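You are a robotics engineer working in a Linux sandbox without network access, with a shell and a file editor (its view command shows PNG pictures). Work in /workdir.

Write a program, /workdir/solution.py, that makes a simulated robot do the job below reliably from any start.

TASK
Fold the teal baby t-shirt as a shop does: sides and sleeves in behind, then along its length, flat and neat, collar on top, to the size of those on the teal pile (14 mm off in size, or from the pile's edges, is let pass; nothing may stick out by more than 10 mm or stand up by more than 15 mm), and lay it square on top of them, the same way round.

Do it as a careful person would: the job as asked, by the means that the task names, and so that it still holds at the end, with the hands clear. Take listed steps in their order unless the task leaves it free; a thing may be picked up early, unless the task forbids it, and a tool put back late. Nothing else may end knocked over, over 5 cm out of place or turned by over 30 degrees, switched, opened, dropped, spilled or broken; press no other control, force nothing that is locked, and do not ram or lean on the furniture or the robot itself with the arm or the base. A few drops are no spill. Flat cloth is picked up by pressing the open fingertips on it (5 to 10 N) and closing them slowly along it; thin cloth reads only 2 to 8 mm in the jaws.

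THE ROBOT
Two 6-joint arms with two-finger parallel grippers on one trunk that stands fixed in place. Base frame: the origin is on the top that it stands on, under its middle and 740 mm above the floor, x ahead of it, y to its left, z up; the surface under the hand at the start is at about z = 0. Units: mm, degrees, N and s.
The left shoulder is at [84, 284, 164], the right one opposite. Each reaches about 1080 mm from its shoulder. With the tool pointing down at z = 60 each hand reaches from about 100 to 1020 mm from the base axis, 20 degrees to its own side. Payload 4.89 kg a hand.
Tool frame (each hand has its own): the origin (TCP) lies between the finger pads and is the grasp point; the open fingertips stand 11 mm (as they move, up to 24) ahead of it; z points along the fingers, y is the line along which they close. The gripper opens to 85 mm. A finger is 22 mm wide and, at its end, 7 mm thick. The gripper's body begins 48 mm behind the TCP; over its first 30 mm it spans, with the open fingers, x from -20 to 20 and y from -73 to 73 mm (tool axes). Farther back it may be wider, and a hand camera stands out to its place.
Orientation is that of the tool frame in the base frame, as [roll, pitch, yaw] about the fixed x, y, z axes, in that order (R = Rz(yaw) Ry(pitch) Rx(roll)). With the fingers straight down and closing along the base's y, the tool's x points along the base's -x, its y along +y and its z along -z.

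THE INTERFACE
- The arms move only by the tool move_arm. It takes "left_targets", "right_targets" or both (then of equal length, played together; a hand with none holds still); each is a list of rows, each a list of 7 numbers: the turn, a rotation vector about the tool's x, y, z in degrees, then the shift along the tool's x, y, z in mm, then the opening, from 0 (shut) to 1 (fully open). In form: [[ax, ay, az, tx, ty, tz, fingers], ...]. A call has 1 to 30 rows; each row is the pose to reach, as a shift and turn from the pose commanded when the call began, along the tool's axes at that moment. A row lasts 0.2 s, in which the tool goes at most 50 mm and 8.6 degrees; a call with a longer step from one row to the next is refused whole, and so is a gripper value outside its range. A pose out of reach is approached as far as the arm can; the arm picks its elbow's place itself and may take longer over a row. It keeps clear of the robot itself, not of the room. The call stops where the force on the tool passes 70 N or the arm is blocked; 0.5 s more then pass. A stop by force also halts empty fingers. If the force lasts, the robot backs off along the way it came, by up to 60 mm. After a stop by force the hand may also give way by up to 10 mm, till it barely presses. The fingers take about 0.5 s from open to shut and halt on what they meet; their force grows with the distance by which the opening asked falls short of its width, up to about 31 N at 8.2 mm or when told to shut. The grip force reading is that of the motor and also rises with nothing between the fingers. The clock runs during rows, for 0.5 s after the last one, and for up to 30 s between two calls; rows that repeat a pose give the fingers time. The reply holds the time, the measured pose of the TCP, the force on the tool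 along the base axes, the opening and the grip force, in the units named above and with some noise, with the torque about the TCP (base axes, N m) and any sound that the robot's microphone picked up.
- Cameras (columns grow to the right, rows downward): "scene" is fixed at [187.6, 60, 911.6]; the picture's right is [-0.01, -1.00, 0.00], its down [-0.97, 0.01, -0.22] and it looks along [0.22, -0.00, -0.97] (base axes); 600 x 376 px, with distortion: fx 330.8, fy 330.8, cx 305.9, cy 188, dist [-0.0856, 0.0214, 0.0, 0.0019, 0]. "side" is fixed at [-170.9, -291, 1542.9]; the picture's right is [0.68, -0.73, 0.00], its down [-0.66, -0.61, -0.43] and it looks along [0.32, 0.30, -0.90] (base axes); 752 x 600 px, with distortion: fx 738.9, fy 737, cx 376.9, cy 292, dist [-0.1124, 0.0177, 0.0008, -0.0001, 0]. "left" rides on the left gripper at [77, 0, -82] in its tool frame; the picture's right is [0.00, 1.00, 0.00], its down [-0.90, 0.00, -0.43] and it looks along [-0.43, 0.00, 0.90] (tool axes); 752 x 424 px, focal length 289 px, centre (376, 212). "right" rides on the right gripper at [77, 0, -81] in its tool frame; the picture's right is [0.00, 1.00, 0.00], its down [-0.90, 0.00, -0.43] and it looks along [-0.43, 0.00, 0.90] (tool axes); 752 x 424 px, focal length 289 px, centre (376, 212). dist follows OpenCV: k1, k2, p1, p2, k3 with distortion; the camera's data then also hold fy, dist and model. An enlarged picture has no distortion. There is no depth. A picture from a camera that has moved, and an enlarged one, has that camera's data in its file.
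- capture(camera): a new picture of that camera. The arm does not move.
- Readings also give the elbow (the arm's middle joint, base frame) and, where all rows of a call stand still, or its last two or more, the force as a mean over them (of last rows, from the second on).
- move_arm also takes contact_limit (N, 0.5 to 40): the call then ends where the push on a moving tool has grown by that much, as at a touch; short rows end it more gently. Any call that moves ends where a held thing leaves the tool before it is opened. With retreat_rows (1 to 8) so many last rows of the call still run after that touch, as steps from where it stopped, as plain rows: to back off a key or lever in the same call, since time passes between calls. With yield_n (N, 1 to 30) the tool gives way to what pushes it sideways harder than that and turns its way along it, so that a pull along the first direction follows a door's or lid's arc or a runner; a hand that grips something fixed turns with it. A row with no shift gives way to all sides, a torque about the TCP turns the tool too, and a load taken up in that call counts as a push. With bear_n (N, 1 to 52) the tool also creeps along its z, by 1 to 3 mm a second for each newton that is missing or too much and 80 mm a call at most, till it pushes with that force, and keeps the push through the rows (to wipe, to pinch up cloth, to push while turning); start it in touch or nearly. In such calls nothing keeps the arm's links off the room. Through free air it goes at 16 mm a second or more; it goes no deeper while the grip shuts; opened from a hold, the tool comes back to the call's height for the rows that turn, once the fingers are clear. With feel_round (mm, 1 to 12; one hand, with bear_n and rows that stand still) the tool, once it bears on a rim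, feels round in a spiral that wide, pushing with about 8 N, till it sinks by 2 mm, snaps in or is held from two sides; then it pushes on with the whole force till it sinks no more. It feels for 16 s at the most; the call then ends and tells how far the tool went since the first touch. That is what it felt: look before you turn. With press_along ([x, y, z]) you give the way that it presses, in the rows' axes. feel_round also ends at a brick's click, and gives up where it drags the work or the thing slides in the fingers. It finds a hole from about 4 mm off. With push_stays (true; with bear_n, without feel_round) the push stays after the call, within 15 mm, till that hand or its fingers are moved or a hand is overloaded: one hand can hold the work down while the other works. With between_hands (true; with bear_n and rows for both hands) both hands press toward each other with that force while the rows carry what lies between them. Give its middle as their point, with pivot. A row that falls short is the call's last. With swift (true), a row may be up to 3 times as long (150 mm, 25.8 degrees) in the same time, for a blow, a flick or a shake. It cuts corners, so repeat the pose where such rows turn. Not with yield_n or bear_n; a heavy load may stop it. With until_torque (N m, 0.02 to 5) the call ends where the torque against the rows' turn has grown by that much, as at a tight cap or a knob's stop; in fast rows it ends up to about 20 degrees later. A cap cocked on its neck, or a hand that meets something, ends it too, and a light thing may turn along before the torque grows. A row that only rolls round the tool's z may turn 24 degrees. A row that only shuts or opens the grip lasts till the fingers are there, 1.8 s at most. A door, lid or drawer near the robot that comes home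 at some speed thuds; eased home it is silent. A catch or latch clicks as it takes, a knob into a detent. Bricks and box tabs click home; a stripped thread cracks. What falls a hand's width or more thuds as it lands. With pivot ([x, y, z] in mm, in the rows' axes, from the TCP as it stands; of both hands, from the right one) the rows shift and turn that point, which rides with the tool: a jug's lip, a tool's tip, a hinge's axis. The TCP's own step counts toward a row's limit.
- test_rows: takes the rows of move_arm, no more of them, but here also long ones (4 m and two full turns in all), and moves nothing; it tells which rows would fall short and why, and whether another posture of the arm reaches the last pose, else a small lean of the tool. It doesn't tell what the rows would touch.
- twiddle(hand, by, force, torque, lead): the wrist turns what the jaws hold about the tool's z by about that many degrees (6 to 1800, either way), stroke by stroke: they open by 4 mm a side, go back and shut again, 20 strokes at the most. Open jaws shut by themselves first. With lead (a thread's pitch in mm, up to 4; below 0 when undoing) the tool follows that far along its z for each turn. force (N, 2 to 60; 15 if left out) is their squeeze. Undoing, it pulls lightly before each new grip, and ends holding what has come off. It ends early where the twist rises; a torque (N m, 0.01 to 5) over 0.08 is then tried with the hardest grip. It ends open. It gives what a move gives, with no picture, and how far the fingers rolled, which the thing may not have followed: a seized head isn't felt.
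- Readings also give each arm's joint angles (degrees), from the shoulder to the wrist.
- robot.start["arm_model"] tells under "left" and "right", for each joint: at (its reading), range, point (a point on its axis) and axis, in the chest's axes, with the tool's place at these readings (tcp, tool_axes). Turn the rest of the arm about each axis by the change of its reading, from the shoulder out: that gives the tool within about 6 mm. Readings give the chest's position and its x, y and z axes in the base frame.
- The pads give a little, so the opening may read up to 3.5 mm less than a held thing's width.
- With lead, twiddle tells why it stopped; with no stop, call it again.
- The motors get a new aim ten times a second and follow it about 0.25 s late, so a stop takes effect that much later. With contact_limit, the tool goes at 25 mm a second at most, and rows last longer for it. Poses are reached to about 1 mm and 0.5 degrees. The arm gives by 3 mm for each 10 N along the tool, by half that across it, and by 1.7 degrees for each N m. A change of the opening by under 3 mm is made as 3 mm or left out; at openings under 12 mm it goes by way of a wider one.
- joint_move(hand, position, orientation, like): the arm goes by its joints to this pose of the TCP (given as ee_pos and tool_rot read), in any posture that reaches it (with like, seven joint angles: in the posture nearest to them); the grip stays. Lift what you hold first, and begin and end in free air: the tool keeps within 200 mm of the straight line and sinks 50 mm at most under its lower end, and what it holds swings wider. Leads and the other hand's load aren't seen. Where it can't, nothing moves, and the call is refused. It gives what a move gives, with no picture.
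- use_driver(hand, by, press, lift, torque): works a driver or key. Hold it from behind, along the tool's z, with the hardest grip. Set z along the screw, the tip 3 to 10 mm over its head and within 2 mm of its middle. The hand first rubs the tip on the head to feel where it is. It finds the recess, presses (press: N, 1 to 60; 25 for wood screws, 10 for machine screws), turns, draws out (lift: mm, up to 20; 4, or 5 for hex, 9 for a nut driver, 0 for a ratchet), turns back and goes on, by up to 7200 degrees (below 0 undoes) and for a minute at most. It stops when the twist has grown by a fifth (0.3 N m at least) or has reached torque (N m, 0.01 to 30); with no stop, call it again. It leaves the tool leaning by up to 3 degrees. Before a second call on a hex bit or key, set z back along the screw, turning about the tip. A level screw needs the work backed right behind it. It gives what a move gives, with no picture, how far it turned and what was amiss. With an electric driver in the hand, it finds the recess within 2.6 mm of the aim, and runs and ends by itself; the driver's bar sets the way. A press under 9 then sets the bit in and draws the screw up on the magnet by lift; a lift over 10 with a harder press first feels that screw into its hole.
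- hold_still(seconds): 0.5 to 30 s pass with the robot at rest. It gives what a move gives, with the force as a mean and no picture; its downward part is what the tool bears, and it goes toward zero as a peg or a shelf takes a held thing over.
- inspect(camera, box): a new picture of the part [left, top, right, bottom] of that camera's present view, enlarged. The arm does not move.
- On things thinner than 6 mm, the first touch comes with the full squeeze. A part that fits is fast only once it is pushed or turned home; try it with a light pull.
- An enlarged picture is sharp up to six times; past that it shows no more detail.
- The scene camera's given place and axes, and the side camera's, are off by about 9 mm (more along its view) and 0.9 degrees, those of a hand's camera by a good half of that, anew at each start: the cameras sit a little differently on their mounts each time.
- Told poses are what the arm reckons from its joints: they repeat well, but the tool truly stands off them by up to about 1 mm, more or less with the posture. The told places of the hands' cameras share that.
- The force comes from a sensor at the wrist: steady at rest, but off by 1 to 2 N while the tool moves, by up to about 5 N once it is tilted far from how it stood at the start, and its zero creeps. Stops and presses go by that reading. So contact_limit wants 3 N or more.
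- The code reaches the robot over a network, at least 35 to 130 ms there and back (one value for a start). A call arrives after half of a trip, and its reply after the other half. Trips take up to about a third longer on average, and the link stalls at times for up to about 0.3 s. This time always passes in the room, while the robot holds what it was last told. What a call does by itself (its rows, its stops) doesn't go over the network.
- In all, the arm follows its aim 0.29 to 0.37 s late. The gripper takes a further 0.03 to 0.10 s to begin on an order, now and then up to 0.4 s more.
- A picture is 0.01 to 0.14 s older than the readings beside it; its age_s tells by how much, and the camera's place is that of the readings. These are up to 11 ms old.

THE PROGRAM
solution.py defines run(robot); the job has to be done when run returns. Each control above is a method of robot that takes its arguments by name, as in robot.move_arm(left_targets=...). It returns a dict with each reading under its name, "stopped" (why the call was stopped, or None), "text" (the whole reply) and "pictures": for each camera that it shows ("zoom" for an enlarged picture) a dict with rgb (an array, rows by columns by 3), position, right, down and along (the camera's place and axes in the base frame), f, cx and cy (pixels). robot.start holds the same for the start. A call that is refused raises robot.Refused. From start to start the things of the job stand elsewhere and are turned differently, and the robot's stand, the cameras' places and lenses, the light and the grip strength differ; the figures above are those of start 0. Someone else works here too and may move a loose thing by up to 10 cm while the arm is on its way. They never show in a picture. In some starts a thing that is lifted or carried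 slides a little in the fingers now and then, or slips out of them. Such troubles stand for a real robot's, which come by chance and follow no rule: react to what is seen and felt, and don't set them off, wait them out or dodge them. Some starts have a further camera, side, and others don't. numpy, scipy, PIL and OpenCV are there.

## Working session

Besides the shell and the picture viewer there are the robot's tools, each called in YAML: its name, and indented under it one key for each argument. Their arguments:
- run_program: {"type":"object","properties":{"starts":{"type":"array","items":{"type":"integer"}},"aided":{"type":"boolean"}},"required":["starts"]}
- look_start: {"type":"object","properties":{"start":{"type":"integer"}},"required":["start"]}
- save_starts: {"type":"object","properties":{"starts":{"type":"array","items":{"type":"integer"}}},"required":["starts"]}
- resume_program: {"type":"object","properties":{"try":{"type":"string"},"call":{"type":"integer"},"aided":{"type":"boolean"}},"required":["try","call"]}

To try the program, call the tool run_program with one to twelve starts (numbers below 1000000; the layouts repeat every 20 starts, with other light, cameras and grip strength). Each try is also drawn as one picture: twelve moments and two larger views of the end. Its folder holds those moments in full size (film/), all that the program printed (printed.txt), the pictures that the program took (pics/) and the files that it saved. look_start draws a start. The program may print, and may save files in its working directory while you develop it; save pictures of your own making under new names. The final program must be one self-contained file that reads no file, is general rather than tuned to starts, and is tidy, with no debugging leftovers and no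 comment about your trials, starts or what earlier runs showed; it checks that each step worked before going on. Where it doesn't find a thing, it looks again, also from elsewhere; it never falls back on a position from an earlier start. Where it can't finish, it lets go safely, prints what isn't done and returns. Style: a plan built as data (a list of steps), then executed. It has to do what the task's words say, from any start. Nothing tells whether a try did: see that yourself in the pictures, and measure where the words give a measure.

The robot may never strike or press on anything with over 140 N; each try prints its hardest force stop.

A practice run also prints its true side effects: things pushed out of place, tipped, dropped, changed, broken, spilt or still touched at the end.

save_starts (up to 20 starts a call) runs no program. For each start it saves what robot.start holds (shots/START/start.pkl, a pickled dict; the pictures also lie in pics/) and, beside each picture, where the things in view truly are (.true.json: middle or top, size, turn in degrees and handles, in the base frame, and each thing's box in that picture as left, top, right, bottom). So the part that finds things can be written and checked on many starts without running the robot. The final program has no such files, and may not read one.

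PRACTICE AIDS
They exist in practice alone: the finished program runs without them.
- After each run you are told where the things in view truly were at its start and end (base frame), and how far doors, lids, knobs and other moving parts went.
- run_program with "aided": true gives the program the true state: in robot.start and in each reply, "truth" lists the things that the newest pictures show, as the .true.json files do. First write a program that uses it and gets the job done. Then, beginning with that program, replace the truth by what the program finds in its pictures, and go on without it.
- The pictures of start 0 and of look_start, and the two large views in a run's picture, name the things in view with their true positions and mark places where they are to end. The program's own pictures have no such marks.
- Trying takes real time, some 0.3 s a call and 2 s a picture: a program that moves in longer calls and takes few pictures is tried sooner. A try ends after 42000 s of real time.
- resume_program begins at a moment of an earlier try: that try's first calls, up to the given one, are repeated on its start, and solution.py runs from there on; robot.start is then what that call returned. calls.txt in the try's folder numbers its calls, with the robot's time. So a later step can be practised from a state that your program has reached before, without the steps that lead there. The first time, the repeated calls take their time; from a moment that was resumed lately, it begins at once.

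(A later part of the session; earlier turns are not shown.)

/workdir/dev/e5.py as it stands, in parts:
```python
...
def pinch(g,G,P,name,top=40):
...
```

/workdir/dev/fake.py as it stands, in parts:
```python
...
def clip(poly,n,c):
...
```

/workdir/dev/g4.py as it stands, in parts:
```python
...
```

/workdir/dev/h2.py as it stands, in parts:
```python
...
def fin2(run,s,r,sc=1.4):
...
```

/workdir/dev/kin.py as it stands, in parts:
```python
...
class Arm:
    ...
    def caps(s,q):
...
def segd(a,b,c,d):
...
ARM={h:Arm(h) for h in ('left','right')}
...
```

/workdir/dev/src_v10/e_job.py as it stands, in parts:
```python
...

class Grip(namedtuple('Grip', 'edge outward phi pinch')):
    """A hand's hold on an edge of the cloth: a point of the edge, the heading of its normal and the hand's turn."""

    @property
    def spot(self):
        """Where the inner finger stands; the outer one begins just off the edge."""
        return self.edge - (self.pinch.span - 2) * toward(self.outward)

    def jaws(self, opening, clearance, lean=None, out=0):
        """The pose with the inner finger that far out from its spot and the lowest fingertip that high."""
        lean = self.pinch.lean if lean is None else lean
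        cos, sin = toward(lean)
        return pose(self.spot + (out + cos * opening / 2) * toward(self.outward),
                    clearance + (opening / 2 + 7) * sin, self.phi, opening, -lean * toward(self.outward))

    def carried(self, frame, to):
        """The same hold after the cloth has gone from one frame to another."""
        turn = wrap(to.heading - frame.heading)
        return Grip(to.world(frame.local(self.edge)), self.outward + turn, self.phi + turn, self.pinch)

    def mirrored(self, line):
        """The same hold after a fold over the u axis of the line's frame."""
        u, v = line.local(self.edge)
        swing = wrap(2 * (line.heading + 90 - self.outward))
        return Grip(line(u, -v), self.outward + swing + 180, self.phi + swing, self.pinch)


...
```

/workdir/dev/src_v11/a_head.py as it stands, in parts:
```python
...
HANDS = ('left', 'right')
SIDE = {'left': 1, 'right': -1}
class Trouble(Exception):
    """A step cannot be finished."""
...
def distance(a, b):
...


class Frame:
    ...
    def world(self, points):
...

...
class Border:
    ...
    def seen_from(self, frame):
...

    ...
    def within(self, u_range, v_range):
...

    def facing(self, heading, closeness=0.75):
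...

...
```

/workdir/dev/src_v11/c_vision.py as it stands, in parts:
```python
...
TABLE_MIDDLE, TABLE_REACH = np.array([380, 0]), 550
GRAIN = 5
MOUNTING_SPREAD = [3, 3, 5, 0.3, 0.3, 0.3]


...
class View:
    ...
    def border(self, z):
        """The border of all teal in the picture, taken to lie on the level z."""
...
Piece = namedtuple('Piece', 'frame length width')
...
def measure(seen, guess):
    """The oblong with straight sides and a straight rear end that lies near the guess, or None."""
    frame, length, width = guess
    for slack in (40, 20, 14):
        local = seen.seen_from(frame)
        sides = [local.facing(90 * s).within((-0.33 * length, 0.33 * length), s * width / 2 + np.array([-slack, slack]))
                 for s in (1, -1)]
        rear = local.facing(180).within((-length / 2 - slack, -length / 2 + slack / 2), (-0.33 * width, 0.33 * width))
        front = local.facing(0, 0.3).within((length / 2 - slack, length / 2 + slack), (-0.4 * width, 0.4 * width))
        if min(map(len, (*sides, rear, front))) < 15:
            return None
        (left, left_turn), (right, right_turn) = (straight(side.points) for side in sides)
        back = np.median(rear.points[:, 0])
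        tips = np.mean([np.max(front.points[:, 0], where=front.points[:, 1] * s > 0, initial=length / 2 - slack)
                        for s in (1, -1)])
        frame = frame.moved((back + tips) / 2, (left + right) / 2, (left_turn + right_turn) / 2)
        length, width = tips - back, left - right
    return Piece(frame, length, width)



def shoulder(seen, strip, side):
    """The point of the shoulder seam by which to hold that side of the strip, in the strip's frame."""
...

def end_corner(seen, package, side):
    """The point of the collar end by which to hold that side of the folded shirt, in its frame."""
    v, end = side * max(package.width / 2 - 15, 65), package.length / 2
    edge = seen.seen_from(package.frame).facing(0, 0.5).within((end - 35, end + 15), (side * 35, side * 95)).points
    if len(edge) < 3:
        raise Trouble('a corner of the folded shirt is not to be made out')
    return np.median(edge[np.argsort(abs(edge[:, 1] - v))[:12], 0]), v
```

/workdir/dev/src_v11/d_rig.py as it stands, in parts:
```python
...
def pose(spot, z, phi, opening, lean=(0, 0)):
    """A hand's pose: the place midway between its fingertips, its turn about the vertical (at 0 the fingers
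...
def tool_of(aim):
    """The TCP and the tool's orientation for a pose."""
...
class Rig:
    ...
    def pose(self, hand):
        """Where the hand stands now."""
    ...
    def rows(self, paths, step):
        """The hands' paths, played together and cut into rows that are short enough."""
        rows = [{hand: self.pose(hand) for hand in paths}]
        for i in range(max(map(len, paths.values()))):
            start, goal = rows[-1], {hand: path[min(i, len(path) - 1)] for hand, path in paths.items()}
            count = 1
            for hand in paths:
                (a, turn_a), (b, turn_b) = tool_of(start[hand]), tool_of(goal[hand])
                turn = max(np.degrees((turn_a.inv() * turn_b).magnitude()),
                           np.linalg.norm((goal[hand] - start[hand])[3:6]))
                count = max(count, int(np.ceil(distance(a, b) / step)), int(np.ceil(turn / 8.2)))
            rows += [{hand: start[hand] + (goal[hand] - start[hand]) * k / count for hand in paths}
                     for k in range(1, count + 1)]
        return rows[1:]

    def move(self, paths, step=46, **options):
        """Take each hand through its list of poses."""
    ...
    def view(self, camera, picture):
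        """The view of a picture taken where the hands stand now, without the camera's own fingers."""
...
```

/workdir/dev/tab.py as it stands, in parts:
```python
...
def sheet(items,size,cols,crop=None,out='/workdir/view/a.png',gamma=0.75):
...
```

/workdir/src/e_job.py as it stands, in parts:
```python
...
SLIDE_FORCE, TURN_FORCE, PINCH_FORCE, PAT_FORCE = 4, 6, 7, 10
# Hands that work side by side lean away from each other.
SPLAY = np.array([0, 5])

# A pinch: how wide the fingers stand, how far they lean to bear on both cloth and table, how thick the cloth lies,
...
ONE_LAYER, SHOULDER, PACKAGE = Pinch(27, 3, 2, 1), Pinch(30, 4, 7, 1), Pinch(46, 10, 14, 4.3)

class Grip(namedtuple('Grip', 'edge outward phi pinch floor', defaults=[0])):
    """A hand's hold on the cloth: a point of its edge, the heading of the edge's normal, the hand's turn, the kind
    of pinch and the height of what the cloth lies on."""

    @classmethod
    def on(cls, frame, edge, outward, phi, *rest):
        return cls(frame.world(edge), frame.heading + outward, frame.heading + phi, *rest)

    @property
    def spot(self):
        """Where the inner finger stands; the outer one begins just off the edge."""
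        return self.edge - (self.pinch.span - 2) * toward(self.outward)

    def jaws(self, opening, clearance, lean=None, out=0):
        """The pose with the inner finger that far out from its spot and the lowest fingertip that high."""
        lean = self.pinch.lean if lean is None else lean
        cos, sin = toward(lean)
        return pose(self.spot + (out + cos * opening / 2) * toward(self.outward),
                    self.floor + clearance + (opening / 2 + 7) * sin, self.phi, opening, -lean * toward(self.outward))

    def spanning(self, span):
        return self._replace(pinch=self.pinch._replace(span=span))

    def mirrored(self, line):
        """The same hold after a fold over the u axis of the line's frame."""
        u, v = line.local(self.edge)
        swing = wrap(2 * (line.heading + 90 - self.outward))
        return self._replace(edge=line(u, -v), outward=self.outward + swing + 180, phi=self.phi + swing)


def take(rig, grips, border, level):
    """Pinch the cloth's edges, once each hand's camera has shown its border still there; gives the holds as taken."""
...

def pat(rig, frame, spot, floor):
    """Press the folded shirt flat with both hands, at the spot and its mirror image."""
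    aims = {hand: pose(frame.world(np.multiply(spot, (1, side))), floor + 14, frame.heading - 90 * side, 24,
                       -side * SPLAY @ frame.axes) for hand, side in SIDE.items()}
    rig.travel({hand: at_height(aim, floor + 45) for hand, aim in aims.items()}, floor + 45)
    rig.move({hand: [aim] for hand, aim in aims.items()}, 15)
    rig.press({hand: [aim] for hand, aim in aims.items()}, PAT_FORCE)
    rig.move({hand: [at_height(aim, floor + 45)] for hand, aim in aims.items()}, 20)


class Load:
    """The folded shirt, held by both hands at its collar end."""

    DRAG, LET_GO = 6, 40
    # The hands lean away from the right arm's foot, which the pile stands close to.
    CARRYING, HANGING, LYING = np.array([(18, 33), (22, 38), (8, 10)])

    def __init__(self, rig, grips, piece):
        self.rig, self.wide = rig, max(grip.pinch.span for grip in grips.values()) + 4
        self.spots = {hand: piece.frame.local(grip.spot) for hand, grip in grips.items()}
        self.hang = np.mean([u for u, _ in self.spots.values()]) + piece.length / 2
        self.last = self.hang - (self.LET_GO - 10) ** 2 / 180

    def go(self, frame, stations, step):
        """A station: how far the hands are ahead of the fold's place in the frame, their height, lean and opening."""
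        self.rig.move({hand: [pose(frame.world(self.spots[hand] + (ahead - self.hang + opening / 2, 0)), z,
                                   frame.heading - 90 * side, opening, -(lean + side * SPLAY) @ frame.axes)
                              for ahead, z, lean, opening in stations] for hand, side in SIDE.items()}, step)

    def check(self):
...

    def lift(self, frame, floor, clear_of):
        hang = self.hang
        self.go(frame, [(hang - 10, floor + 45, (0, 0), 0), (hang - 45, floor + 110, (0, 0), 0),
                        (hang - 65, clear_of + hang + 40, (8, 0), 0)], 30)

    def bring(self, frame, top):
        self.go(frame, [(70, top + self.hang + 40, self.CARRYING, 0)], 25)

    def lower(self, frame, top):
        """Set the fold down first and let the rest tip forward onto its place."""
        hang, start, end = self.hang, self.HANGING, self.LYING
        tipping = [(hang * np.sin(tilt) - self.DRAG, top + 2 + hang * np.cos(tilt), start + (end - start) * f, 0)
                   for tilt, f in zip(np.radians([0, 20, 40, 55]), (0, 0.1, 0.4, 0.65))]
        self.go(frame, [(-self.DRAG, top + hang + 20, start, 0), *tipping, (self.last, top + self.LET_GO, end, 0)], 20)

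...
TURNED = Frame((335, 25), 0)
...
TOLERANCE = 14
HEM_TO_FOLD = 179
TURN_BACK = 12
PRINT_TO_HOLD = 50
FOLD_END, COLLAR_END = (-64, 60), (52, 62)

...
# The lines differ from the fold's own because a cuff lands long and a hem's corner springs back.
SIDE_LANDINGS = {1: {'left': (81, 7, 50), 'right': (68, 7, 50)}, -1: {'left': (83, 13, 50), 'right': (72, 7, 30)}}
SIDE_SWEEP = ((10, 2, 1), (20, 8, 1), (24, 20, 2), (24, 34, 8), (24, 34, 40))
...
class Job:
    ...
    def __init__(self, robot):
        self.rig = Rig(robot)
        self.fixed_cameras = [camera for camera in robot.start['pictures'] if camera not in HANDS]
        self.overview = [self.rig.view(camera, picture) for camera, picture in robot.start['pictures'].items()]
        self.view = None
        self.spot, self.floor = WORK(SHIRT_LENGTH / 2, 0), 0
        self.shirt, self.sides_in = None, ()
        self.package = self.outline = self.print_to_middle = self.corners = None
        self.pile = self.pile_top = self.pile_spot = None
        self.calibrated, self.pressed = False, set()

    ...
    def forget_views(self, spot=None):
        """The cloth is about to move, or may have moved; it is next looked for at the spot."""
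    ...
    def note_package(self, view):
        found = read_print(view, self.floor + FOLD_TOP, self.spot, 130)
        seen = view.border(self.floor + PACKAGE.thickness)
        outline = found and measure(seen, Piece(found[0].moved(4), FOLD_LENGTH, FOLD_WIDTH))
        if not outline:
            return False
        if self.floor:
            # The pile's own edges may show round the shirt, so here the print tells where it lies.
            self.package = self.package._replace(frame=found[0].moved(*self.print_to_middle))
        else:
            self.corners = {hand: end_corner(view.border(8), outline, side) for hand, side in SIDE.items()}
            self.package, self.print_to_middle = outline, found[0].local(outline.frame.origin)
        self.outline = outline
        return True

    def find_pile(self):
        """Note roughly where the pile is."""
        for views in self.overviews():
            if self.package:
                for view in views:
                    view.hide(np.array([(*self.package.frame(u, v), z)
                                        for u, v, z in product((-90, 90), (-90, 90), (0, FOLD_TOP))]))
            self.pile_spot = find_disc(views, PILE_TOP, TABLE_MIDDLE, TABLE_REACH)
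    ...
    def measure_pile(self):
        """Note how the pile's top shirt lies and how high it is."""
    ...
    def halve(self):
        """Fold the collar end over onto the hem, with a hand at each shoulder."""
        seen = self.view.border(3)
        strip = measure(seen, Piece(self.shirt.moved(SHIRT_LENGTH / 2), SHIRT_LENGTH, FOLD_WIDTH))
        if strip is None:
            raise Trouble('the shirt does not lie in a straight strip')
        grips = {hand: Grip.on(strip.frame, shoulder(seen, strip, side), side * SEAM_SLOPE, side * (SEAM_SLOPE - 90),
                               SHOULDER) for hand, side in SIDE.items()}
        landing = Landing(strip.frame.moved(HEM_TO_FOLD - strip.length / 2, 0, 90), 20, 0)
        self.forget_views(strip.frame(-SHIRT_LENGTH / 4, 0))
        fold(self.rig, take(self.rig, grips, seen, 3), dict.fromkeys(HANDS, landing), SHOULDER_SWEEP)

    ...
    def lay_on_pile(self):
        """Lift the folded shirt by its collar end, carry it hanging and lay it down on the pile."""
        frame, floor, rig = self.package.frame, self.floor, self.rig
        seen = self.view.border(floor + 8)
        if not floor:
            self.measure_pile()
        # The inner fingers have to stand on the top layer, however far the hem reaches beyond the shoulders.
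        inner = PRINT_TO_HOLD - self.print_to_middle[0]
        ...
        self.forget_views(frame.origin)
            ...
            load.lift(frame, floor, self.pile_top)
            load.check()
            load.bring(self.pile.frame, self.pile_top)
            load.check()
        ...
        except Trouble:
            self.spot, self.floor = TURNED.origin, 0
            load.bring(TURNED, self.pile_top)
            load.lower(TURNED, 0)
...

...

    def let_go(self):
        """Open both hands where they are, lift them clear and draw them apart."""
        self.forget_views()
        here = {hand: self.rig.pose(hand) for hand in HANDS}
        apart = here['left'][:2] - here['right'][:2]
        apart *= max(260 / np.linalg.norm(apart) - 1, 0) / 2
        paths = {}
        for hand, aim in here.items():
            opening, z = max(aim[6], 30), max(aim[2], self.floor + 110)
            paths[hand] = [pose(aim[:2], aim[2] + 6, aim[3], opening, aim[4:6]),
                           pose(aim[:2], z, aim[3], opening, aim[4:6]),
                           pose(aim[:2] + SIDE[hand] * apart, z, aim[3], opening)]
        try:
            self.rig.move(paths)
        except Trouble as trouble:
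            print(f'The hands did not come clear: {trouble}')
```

```bash
cd /workdir/src; cp -r ../src ../dev/src_v12; python - <<'E'
def rep(a,b):
    global s
    assert s.count(a)==1,(s.count(a),a); s=s.replace(a,b)
s=open('d_rig.py').read()
rep('''        for hand in paths:
            if distance(self.pose(hand)[:2], self.aims[hand][:2]) > 12:
                raise Trouble(f'the {hand} hand cannot reach its place')
''','''            if 'out of reach' in self.state['text']:
                raise Trouble('a hand cannot reach its place')
''')
open('d_rig.py','w').write(s)

s=open('c_vision.py').read()
a=s.index('def end_corner(')
s=s[:a]+'''def end_corners(seen, package):
    """For each hand, the point of the folded shirt's collar end by which to hold it, in its frame."""
    local, end, corners = seen.seen_from(package.frame), package.length / 2, {}
    flanks = [local.facing(90 * side).within((end - 45, end), (side * 55, side * 105)) for side in (1, -1)]
    middle = np.mean([np.median(flank.points[:, 1]) for flank in flanks]) if min(map(len, flanks)) > 5 else 0
    for hand, side in SIDE.items():
        v = middle + side * HOLDS_APART / 2
        edge = local.facing(0, 0.3).within((end - 35, end + 15), (v - 9, v + 9))
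        if len(edge) < 3:
            return None
        corners[hand] = np.percentile(edge.points[:, 0], 90), v
    return corners
'''
rep('''    return Piece(frame, length, width)



def shoulder''','''    return Piece(frame, length, width)


def shoulder''')
rep("GRAIN = 5\n","GRAIN = 5\nHOLDS_APART = 122\n")
open('c_vision.py','w').write(s)

s=open('e_job.py').read()
rep('''# Hands that work side by side lean away from each other.
SPLAY = np.array([0, 5])
''','''# Hands that work side by side lean away from each other, and away from the right arm's foot, beside which the pile
# stands: toward the collar and the left, by this much.
SPLAY, LYING, CARRYING, HANGING = np.array([(0, 5), (8, 10), (18, 33), (22, 38)])
''')
rep('''    aims = {hand: pose(frame.world(np.multiply(spot, (1, side))), floor + 14, frame.heading - 90 * side, 24,
                       -side * SPLAY @ frame.axes) for hand, side in SIDE.items()}''',
'''    aims = {hand: abreast(frame, side, np.multiply(spot, (1, side)), floor + 14, LYING if floor else 0, 24)
            for hand, side in SIDE.items()}''')
rep('''def pat(rig''','''def abreast(frame, side, spot, z, lean, opening):
    """The pose of the hand on that side of the folded shirt, with its fingers closing along the shirt's length."""
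    return pose(frame.world(spot), z, frame.heading - 90 * side, opening, -(lean + side * SPLAY) @ frame.axes)


def pat(rig''')
rep('''    DRAG, LET_GO = 6, 40
    # The hands lean away from the right arm's foot, which the pile stands close to.
    CARRYING, HANGING, LYING = np.array([(18, 33), (22, 38), (8, 10)])
''','''    # How far it is drawn along to stretch it, how high it is let go, and how far aside it hangs for a degree of lean.
    DRAG, LET_GO, SWING = 6, 48, 0.22
''')
rep('''        self.rig.move({hand: [pose(frame.world(self.spots[hand] + (ahead - self.hang + opening / 2, 0)), z,
                                   frame.heading - 90 * side, opening, -(lean + side * SPLAY) @ frame.axes)
                              for ahead, z, lean, opening in stations] for hand, side in SIDE.items()}, step)
''','''        shifts = [(ahead - self.hang + opening / 2, self.SWING * lean[1]) for ahead, _, lean, opening in stations]
        self.rig.move({hand: [abreast(frame, side, self.spots[hand] + shift, *station[1:])
                              for shift, station in zip(shifts, stations)] for hand, side in SIDE.items()}, step)
''')
s=s.replace('self.CARRYING','CARRYING').replace('self.LYING','LYING').replace('self.HANGING','HANGING')
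rep('''    def lift(self, frame, floor, clear_of):
        hang = self.hang
        self.go(frame, [(hang - 10, floor + 45, (0, 0), 0), (hang - 45, floor + 110, (0, 0), 0),
                        (hang - 65, clear_of + hang + 40, (8, 0), 0)], 30)
''','''    def lift(self, frame, clear_of):
        hang = self.hang
        self.go(frame, [(hang - 10, 45, (0, 0), 0), (hang - 45, 110, (0, 0), 0),
                        (hang - 65, clear_of + hang + 40, (8, 0), 0)], 30)
''')
rep('''        hang, start, end = self.hang, HANGING, LYING
        tipping = [(hang * np.sin(tilt) - self.DRAG, top + 2 + hang * np.cos(tilt), start + (end - start) * f, 0)
                   for tilt, f in zip(np.radians([0, 20, 40, 55]), (0, 0.1, 0.4, 0.65))]
        self.go(frame, [(-self.DRAG, top + hang + 20, start, 0), *tipping, (self.last, top + self.LET_GO, end, 0)], 20)
''','''        hang = self.hang
        tipping = [(hang * np.sin(tilt) - self.DRAG, top + 2 + hang * np.cos(tilt), HANGING + (LYING - HANGING) * f, 0)
                   for tilt, f in zip(np.radians([0, 20, 40, 55]), (0, 0.1, 0.4, 0.65))]
        self.go(frame, [(-self.DRAG, top + hang + 20, HANGING, 0), *tipping, (self.last, top + self.LET_GO, LYING, 0)], 20)
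''')
rep("class Grip(namedtuple('Grip', 'edge outward phi pinch floor', defaults=[0])):","class Grip(namedtuple('Grip', 'edge outward phi pinch')):")
rep('''the heading of the edge's normal, the hand's turn, the kind
    of pinch and the height of what the cloth lies on."""''','''the heading of the edge's normal, the hand's turn and the
    kind of pinch."""''')
rep('''    def on(cls, frame, edge, outward, phi, *rest):
        return cls(frame.world(edge), frame.heading + outward, frame.heading + phi, *rest)''','''    def on(cls, frame, edge, outward, phi, pinch):
        return cls(frame.world(edge), frame.heading + outward, frame.heading + phi, pinch)''')
rep("self.floor + clearance + (opening / 2 + 7) * sin","clearance + (opening / 2 + 7) * sin")
rep('''            self.corners = {hand: end_corner(view.border(8), outline, side) for hand, side in SIDE.items()}
''','')
rep("self.package = self.outline = self.print_to_middle = self.corners = None","self.package = self.outline = self.print_to_middle = None")
rep("HEM_TO_FOLD = 179\n","HEM_TO_FOLD = 179\n# Turning the folded shirt round shifts its upper half to the left; the fold is laid this much askew against that.\nFOLD_SKEW = 1.5\n")
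rep("strip.length / 2, 0, 90), 20, 0)","strip.length / 2, 0, 90 - FOLD_SKEW), 20, 0)")
a=s.index('        frame, floor, rig = self.package.frame, self.floor'); b=s.index('            load.check()\n            load.bring')
s=s[:a]+'''        if self.floor:
            raise Trouble('the shirt has come to lie askew on the pile')
        frame, rig, seen = self.package.frame, self.rig, self.view.border(8)
        self.forget_views(frame.origin)
        corners = end_corners(seen, self.package)
        if not corners:
            raise Trouble('the corners of the folded shirt are not to be made out')
        self.measure_pile()
        # The inner fingers have to stand on the top layer, however far the hem reaches beyond the shoulders.
        inner = PRINT_TO_HOLD - self.print_to_middle[0]
        grips = {hand: Grip.on(frame, corner, 0, -90 * SIDE[hand], PACKAGE).spanning(np.clip(corner[0] - inner, 42, 60))
                 for hand, corner in corners.items()}
        load = Load(rig, take(rig, grips, seen, 8), self.package)
        try:
            load.lift(frame, self.pile_top)
'''+s[b:]
rep("            self.spot, self.floor = TURNED.origin, 0\n","            self.spot = TURNED.origin\n")
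a=s.index('    def let_go(self):')
s=s[:a]+'''    def let_go(self):
        """Open both hands where they are, draw them back along their fingers and then apart."""
        self.forget_views()
        here = {hand: self.rig.pose(hand) for hand in HANDS}
        apart = here['left'][:2] - here['right'][:2]
        apart *= max(260 / np.linalg.norm(apart) - 1, 0)
        paths = {}
        for hand, aim in here.items():
            opened = pose(aim[:2], aim[2] + 6, aim[3], max(aim[6], 30), aim[4:6])
            back = opened.copy()
            back[:3] -= tool_of(aim)[1].apply([0, 0, max(self.floor + 110 - aim[2], 0)])
            paths[hand] = [opened, back, pose(back[:2] + apart * (hand == 'left'), back[2], back[3], back[6], back[4:6])]
        try:
            self.rig.move(paths)
        except Trouble as trouble:
            print(f'The hands did not come clear: {trouble}')


'''
open('e_job.py','w').write(s)
E
cd ../dev; cat > clr.py <<'E'
"""least clearance per pair and step over whole dry runs, with margins taken off"""
import sys,numpy as np,fake,dry
from kin import *
LOW={}
def capsw(h,q,w):
    C=ARM[h].caps(q); a,b,r=C['kn']; m=(a+b)/2; f=0.72+0.28*w/85; C['kn']=(m+(a-m)*f,m+(b-m)*f,r); return C
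def run(k,hook=None,lim=40):
    low={}; cur=[None]
    def check(Q,wallx):
        R=cur[0]; C={h:capsw(h,Q[h],R.w[h]) for h in Q}; d=lambda x,y:round(segd(x[0],x[1],y[0],y[1])-x[2]-y[2])
        res=[(d(x,y),f'L{a}-R{b}') for a,x in C['left'].items() for b,y in C['right'].items()]
        res+=[(d(C[h][a],C[h][b]),f'{h[0]}{a}-{b}') for h in C for a in ('w2','w3','grip','fing','kn','cam') for b in ('base','shoulder','upper')]
        for v,n in res:
            key=(R.tags[-1].split('/')[-1] +':'+R.tags[-1].split('/')[0],n)
            if v<low.get(key,(lim,))[0]: low[key]=(v,k,len(R.tags))
        return (99,'')
    dry.check=check
    def hk(S,R):
        cur[0]=R
        if hook: hook(S,R)
    R,bad=fake.dry(k,hook=hk); return low,bad
if __name__=='__main__':
    import io,contextlib
    for k in map(int,sys.argv[1:]):
        f=io.StringIO()
        with contextlib.redirect_stdout(f): low,bad=run(k)
        if bad or 'lies folded' not in f.getvalue(): print(k,bad,f.getvalue())
        for key,v in low.items():
            if v<LOW.get(key,(99,)): LOW[key]=v
    for key,v in sorted(LOW.items(),key=lambda x:x[1][2]): print(key,v)
E
export OMP_NUM_THREADS=1; (python clr.py 0 1 2 3 4 5 6 7 8 9 > /tmp/a.txt 2>&1 & python clr.py 10 11 12 13 14 15 16 17 18 19 > /tmp/b.txt 2>&1; wait); cat /tmp/a.txt; echo; cat /tmp/b.txt
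```

```text
('take:travel', 'Lshoulder-Rgrip') (35, 8, 12)
('take:travel', 'Lshoulder-Rkn') (31, 8, 12)
('fold_side:take', 'Lshoulder-Rw3') (31, 8, 13)
('fold_side:take', 'Lshoulder-Rgrip') (33, 8, 13)
('take:press', 'Lshoulder-Rw3') (31, 8, 14)
('take:press', 'Lshoulder-Rgrip') (33, 8, 14)
('fold_side:fold', 'Lcam-Rcam') (6, 0, 17)
('fold_side:fold', 'Lw2-Rw2') (33, 6, 17)
('fold_side:fold', 'Lw2-Rw3') (32, 6, 17)
('fold_side:fold', 'Lw1-Rw2') (36, 6, 17)
('fold_side:fold', 'Lw1-Rw3') (36, 6, 17)
('survey:travel', 'Lw1-Rw2') (36, 6, 18)
('survey:travel', 'Lw1-Rw3') (35, 6, 18)
('survey:travel', 'Lw2-Rw2') (31, 0, 18)
('survey:travel', 'Lw2-Rw3') (31, 0, 18)
('survey:travel', 'Lcam-Rcam') (6, 0, 18)
('fold_side:fold', 'Lupper-Rw3') (13, 6, 24)
('fold_side:fold', 'Lupper-Rw2') (33, 6, 24)
('fold_side:fold', 'lw2-upper') (39, 5, 24)
('survey:travel', 'Lupper-Rw3') (22, 6, 25)
('survey:travel', 'lw2-upper') (39, 5, 25)
('survey:travel', 'Lupper-Rw2') (39, 6, 25)
('halve:fold', 'Lw3-Rw3') (33, 7, 31)
('halve:fold', 'Lw2-Rw2') (33, 6, 31)
('halve:fold', 'Lw2-Rw3') (33, 6, 31)
('halve:fold', 'Lw3-Rw2') (33, 7, 31)
('halve:fold', 'Lw3-Rgrip') (35, 7, 31)
('halve:fold', 'Lgrip-Rw3') (35, 7, 31)
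('halve:fold', 'Lgrip-Rgrip') (37, 6, 31)
('survey:travel', 'Lw3-Rw2') (38, 0, 32)
('survey:travel', 'Lw3-Rw3') (38, 0, 32)
('take:travel', 'Lw2-Rw2') (38, 0, 46)
('take:travel', 'Lw2-Rw3') (38, 0, 46)
('take:travel', 'Lw3-Rw2') (38, 0, 46)
('take:travel', 'Lw3-Rw3') (38, 0, 46)
('lay_on_pile:take', 'Lw2-Rw2') (38, 0, 47)
('lay_on_pile:take', 'Lw2-Rw3') (38, 0, 47)
('lay_on_pile:take', 'Lw3-Rw2') (38, 0, 47)
('lay_on_pile:take', 'Lw3-Rw3') (38, 0, 47)
('take:press', 'Lw2-Rw2') (38, 0, 48)
('take:press', 'Lw2-Rw3') (38, 0, 48)
('take:press', 'Lw3-Rw2') (38, 0, 48)
('take:press', 'Lw3-Rw3') (38, 0, 48)
('lay_on_pile:go', 'Lkn-Rshoulder') (36, 1, 52)
('lay_on_pile:go', 'Lcam-Rshoulder') (27, 1, 52)
('lay_on_pile:go', 'rfing-base') (34, 5, 52)

('take:travel', 'Lshoulder-Rgrip') (34, 18, 12)
('take:travel', 'Lshoulder-Rkn') (30, 15, 12)
('fold_side:take', 'Lshoulder-Rw3') (30, 18, 13)
('fold_side:take', 'Lshoulder-Rgrip') (32, 18, 13)
('fold_side:take', 'Lshoulder-Rkn') (39, 18, 13)
('take:press', 'Lshoulder-Rw3') (30, 18, 14)
('take:press', 'Lshoulder-Rgrip') (32, 18, 14)
('fold_side:fold', 'Lcam-Rcam') (6, 10, 17)
('fold_side:fold', 'Lw2-Rw3') (32, 13, 17)
('fold_side:fold', 'Lw1-Rw2') (36, 13, 17)
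('fold_side:fold', 'Lw1-Rw3') (36, 13, 17)
('fold_side:fold', 'Lw2-Rw2') (32, 13, 17)
('survey:travel', 'Lw1-Rw2') (36, 13, 18)
('survey:travel', 'Lw1-Rw3') (35, 13, 18)
('survey:travel', 'Lw2-Rw2') (30, 13, 18)
('survey:travel', 'Lw2-Rw3') (30, 13, 18)
('survey:travel', 'Lcam-Rcam') (6, 10, 18)
('fold_side:fold', 'Lupper-Rw3') (13, 13, 24)
('fold_side:fold', 'Lupper-Rw2') (33, 18, 24)
('fold_side:fold', 'lw2-shoulder') (39, 15, 24)
('fold_side:fold', 'lw2-upper') (38, 15, 24)
('survey:travel', 'Lupper-Rw3') (22, 18, 25)
('survey:travel', 'lw2-upper') (38, 15, 25)
('halve:fold', 'Lw3-Rw3') (34, 10, 31)
('halve:fold', 'Lw2-Rw2') (33, 10, 31)
('halve:fold', 'Lw2-Rw3') (33, 10, 31)
('halve:fold', 'Lw3-Rw2') (34, 10, 31)
('halve:fold', 'Lw3-Rgrip') (36, 10, 31)
('halve:fold', 'Lgrip-Rw3') (36, 10, 31)
('halve:fold', 'Lgrip-Rgrip') (37, 10, 31)
('survey:travel', 'Lw3-Rw2') (38, 10, 32)
('survey:travel', 'Lw3-Rw3') (38, 10, 32)
('take:travel', 'Lw2-Rw2') (38, 10, 46)
('take:travel', 'Lw2-Rw3') (38, 10, 46)
('take:travel', 'Lw3-Rw2') (38, 10, 46)
('take:travel', 'Lw3-Rw3') (38, 10, 46)
('lay_on_pile:take', 'Lw2-Rw2') (38, 10, 47)
('lay_on_pile:take', 'Lw2-Rw3') (38, 10, 47)
('lay_on_pile:take', 'Lw3-Rw2') (38, 10, 47)
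('lay_on_pile:take', 'Lw3-Rw3') (38, 10, 47)
('take:press', 'Lw2-Rw2') (38, 10, 48)
('take:press', 'Lw2-Rw3') (38, 10, 48)
('take:press', 'Lw3-Rw2') (38, 10, 48)
('take:press', 'Lw3-Rw3') (38, 10, 48)
```

```bash
cd /workdir/dev; export OMP_NUM_THREADS=1; sed -i "s/'right': (72, 7, 30)/'right': (72, 7, 25)/" ../src/e_job.py; python clr.py 13 | grep -i "Lupper"; python - <<'E'
from h2 import *
run='012'; ims=[]
for s in (42,56,91,96,76,82):
    r=caps(run,s,'.is_halved')[-1]; ims.append(fin2(run,s,r,2.3))
sheet(ims,(506,506),3)
E
```

```text
('fold_side:fold', 'Lupper-Rw3') (34, 13, 24)
```

View /workdir/view/a.png

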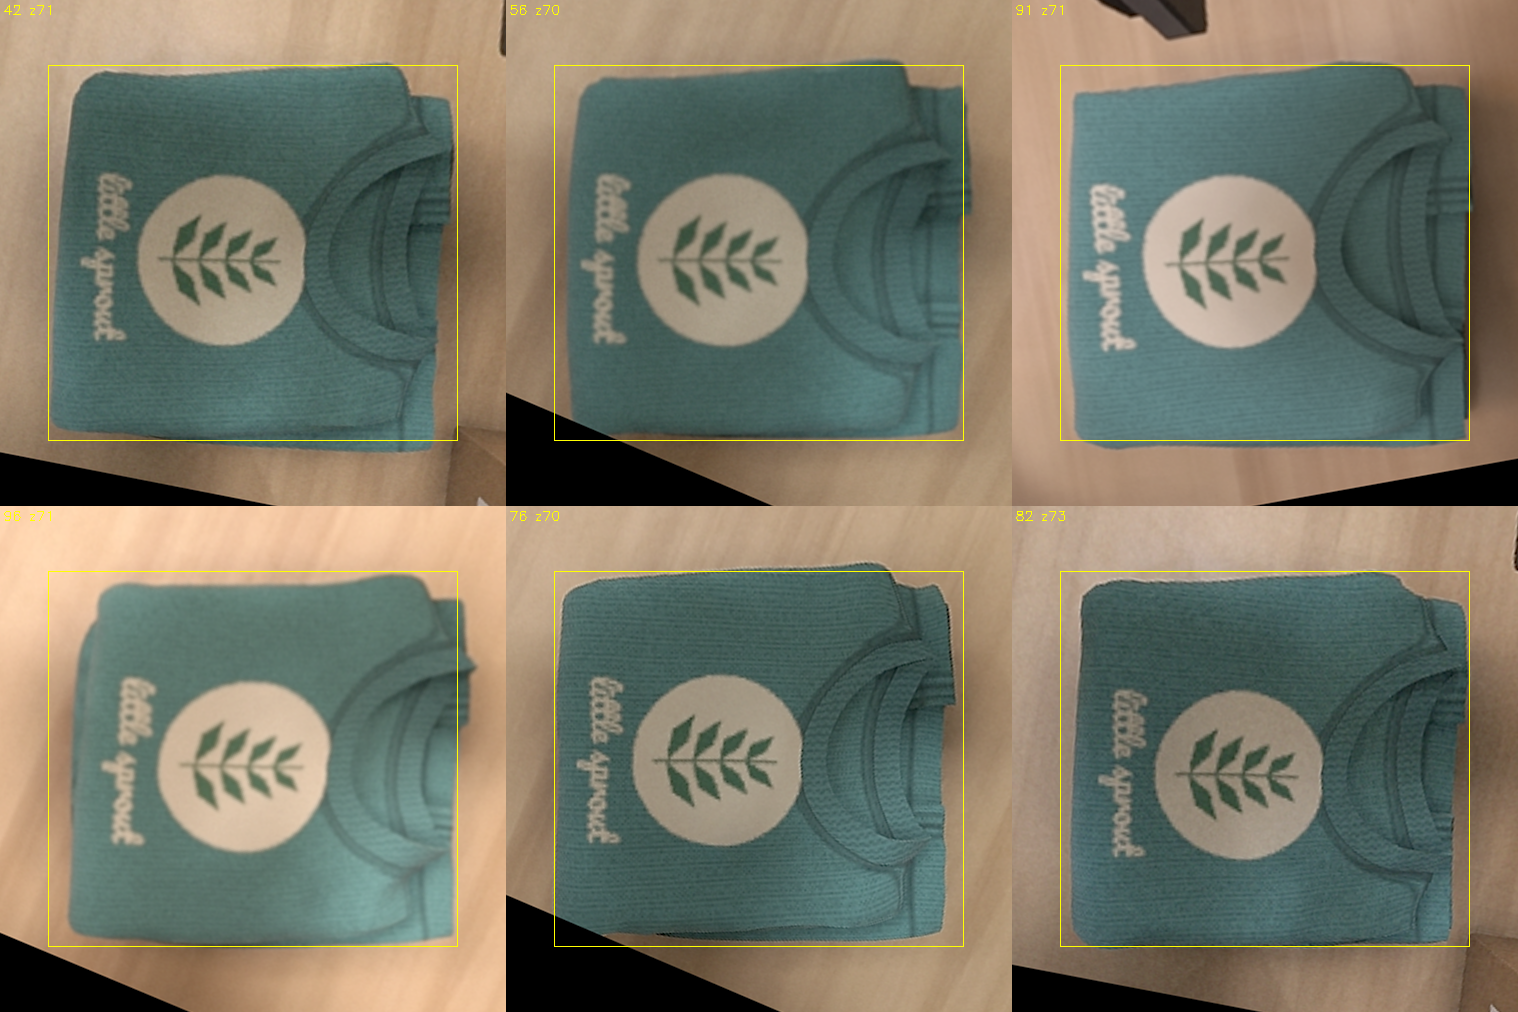

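```bash
cd /workdir; ls; wc -l src/*.py; cat src/a_head.py src/b_model.py
```

```text
dev
pics
runs
shots
solution.py
src
start0
view
  118 src/a_head.py
   16 src/b_model.py
  278 src/c_vision.py
  137 src/d_rig.py
  463 src/e_job.py
   45 src/f_plan.py
 1057 total
"""Fold the teal baby t-shirt with two hands and lay it on the teal pile.

Lengths are in mm and angles in degrees. On a shirt, u runs toward the collar and v to its left.
"""
from collections import namedtuple
from itertools import product

import cv2
import numpy as np
from scipy.ndimage import uniform_filter1d
from scipy.optimize import least_squares
from scipy.spatial import cKDTree
from scipy.spatial.transform import Rotation

HANDS = ('left', 'right')
SIDE = {'left': 1, 'right': -1}


class Trouble(Exception):
    """A step cannot be finished."""


# ---------------------------------------------------------------- plane geometry

def toward(heading):
    return np.array([np.cos(np.radians(heading)), np.sin(np.radians(heading))])


def heading_of(vector):
    return float(np.degrees(np.arctan2(vector[1], vector[0])))


def wrap(angle):
    return (angle + 180) % 360 - 180


def distance(a, b):
    return float(np.linalg.norm(np.subtract(a, b)))


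class Frame:
    """A place and a heading on the table."""

    def __init__(self, origin, heading):
        self.origin, self.heading = np.array(origin, float), float(heading)
        self.axes = np.array([toward(heading), toward(heading + 90)])

    def __call__(self, u, v):
        return self.world((u, v))

    def world(self, points):
        return self.origin + np.asarray(points, float) @ self.axes

    def local(self, points):
        return (np.asarray(points, float) - self.origin) @ self.axes.T

    def moved(self, u, v=0, turn=0):
        return Frame(self(u, v), self.heading + turn)

    def near(self, other, shift, turn):
        return distance(self.origin, other.origin) <= shift and abs(wrap(self.heading - other.heading)) <= turn


class Border:
    """Points on the border of teal cloth, each with its outward normal."""

    def __init__(self, points, normals):
        self.points, self.normals = np.reshape(points, (-1, 2)), np.reshape(normals, (-1, 2))

    def __len__(self):
        return len(self.points)

    def __getitem__(self, chosen):
        return Border(self.points[chosen], self.normals[chosen])

    def __add__(self, other):
        return Border(np.vstack([self.points, other.points]), np.vstack([self.normals, other.normals]))

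    @classmethod
    def of(cls, polygon):
        """The border of an anticlockwise polygon."""
        points, normals = [], []
        for a, b in zip(polygon, np.roll(polygon, -1, axis=0)):
            count = max(1, round(distance(a, b)))
            points.append(a + np.outer((np.arange(count) + 0.5) / count, b - a))
            normals.append(np.tile(toward(heading_of(b - a) - 90), (count, 1)))
        return cls(np.vstack(points), np.vstack(normals))

    def seen_from(self, frame):
        return Border(frame.local(self.points), self.normals @ frame.axes.T)

    def placed_in(self, frame):
        return Border(frame.world(self.points), self.normals @ frame.axes)

    def around(self, point, radius):
        return self[np.linalg.norm(self.points - point, axis=1) < radius]

    def within(self, u_range, v_range):
        low, high = np.sort([u_range, v_range]).T
        return self[np.all((self.points > low) & (self.points < high), axis=1)]

    def facing(self, heading, closeness=0.75):
        return self[self.normals @ toward(heading) > closeness]

    def matches(self, other):
        """For each point of the other border, the distance and index of the nearest one facing the same way."""
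        own, theirs = (np.hstack([b.points, 12 * b.normals]) for b in (self, other))
        index = cKDTree(own).query(theirs)[1]
        gaps = np.linalg.norm(other.points - self.points[index], axis=1)
        return np.where(np.sum(other.normals * self.normals[index], axis=1) > 0.6, gaps, np.inf), index


def symmetric(left_half):
    """The anticlockwise polygon whose left half is given from the hem to the collar."""
    half = np.array(left_half, float)
    return np.vstack([half[:-1] * [1, -1], half[:0:-1]])


# ---------------------------------------------------------------- the garment

SHIRT = symmetric([(0, 0), (0, 114), (-1.3, 129), (1, 134.6), (187, 134.7), (204.5, 137), (189.5, 173.5),
                   (195, 179.5), (211, 188), (260, 218), (270.5, 209.2), (289.4, 177.3), (314.4, 127.6), (341.5, 65),
                   (348, 54), (355.5, 45), (350, 36.5), (345.5, 25), (343, 13), (342.2, 0)])
SHIRT_BORDER = Border.of(SHIRT)
SHIRT_LENGTH = 355
CUFF_SLOPE, SEAM_SLOPE = 29, 23
CLOTH_TOP = 1.5
FOLD_LENGTH, FOLD_WIDTH, FOLD_TOP = 168, 155, 20
PILE_TOP = 2 * FOLD_TOP
TEAL = np.array([0.67, 1, 0.98])
DISC_RADIUS = 36.6
```

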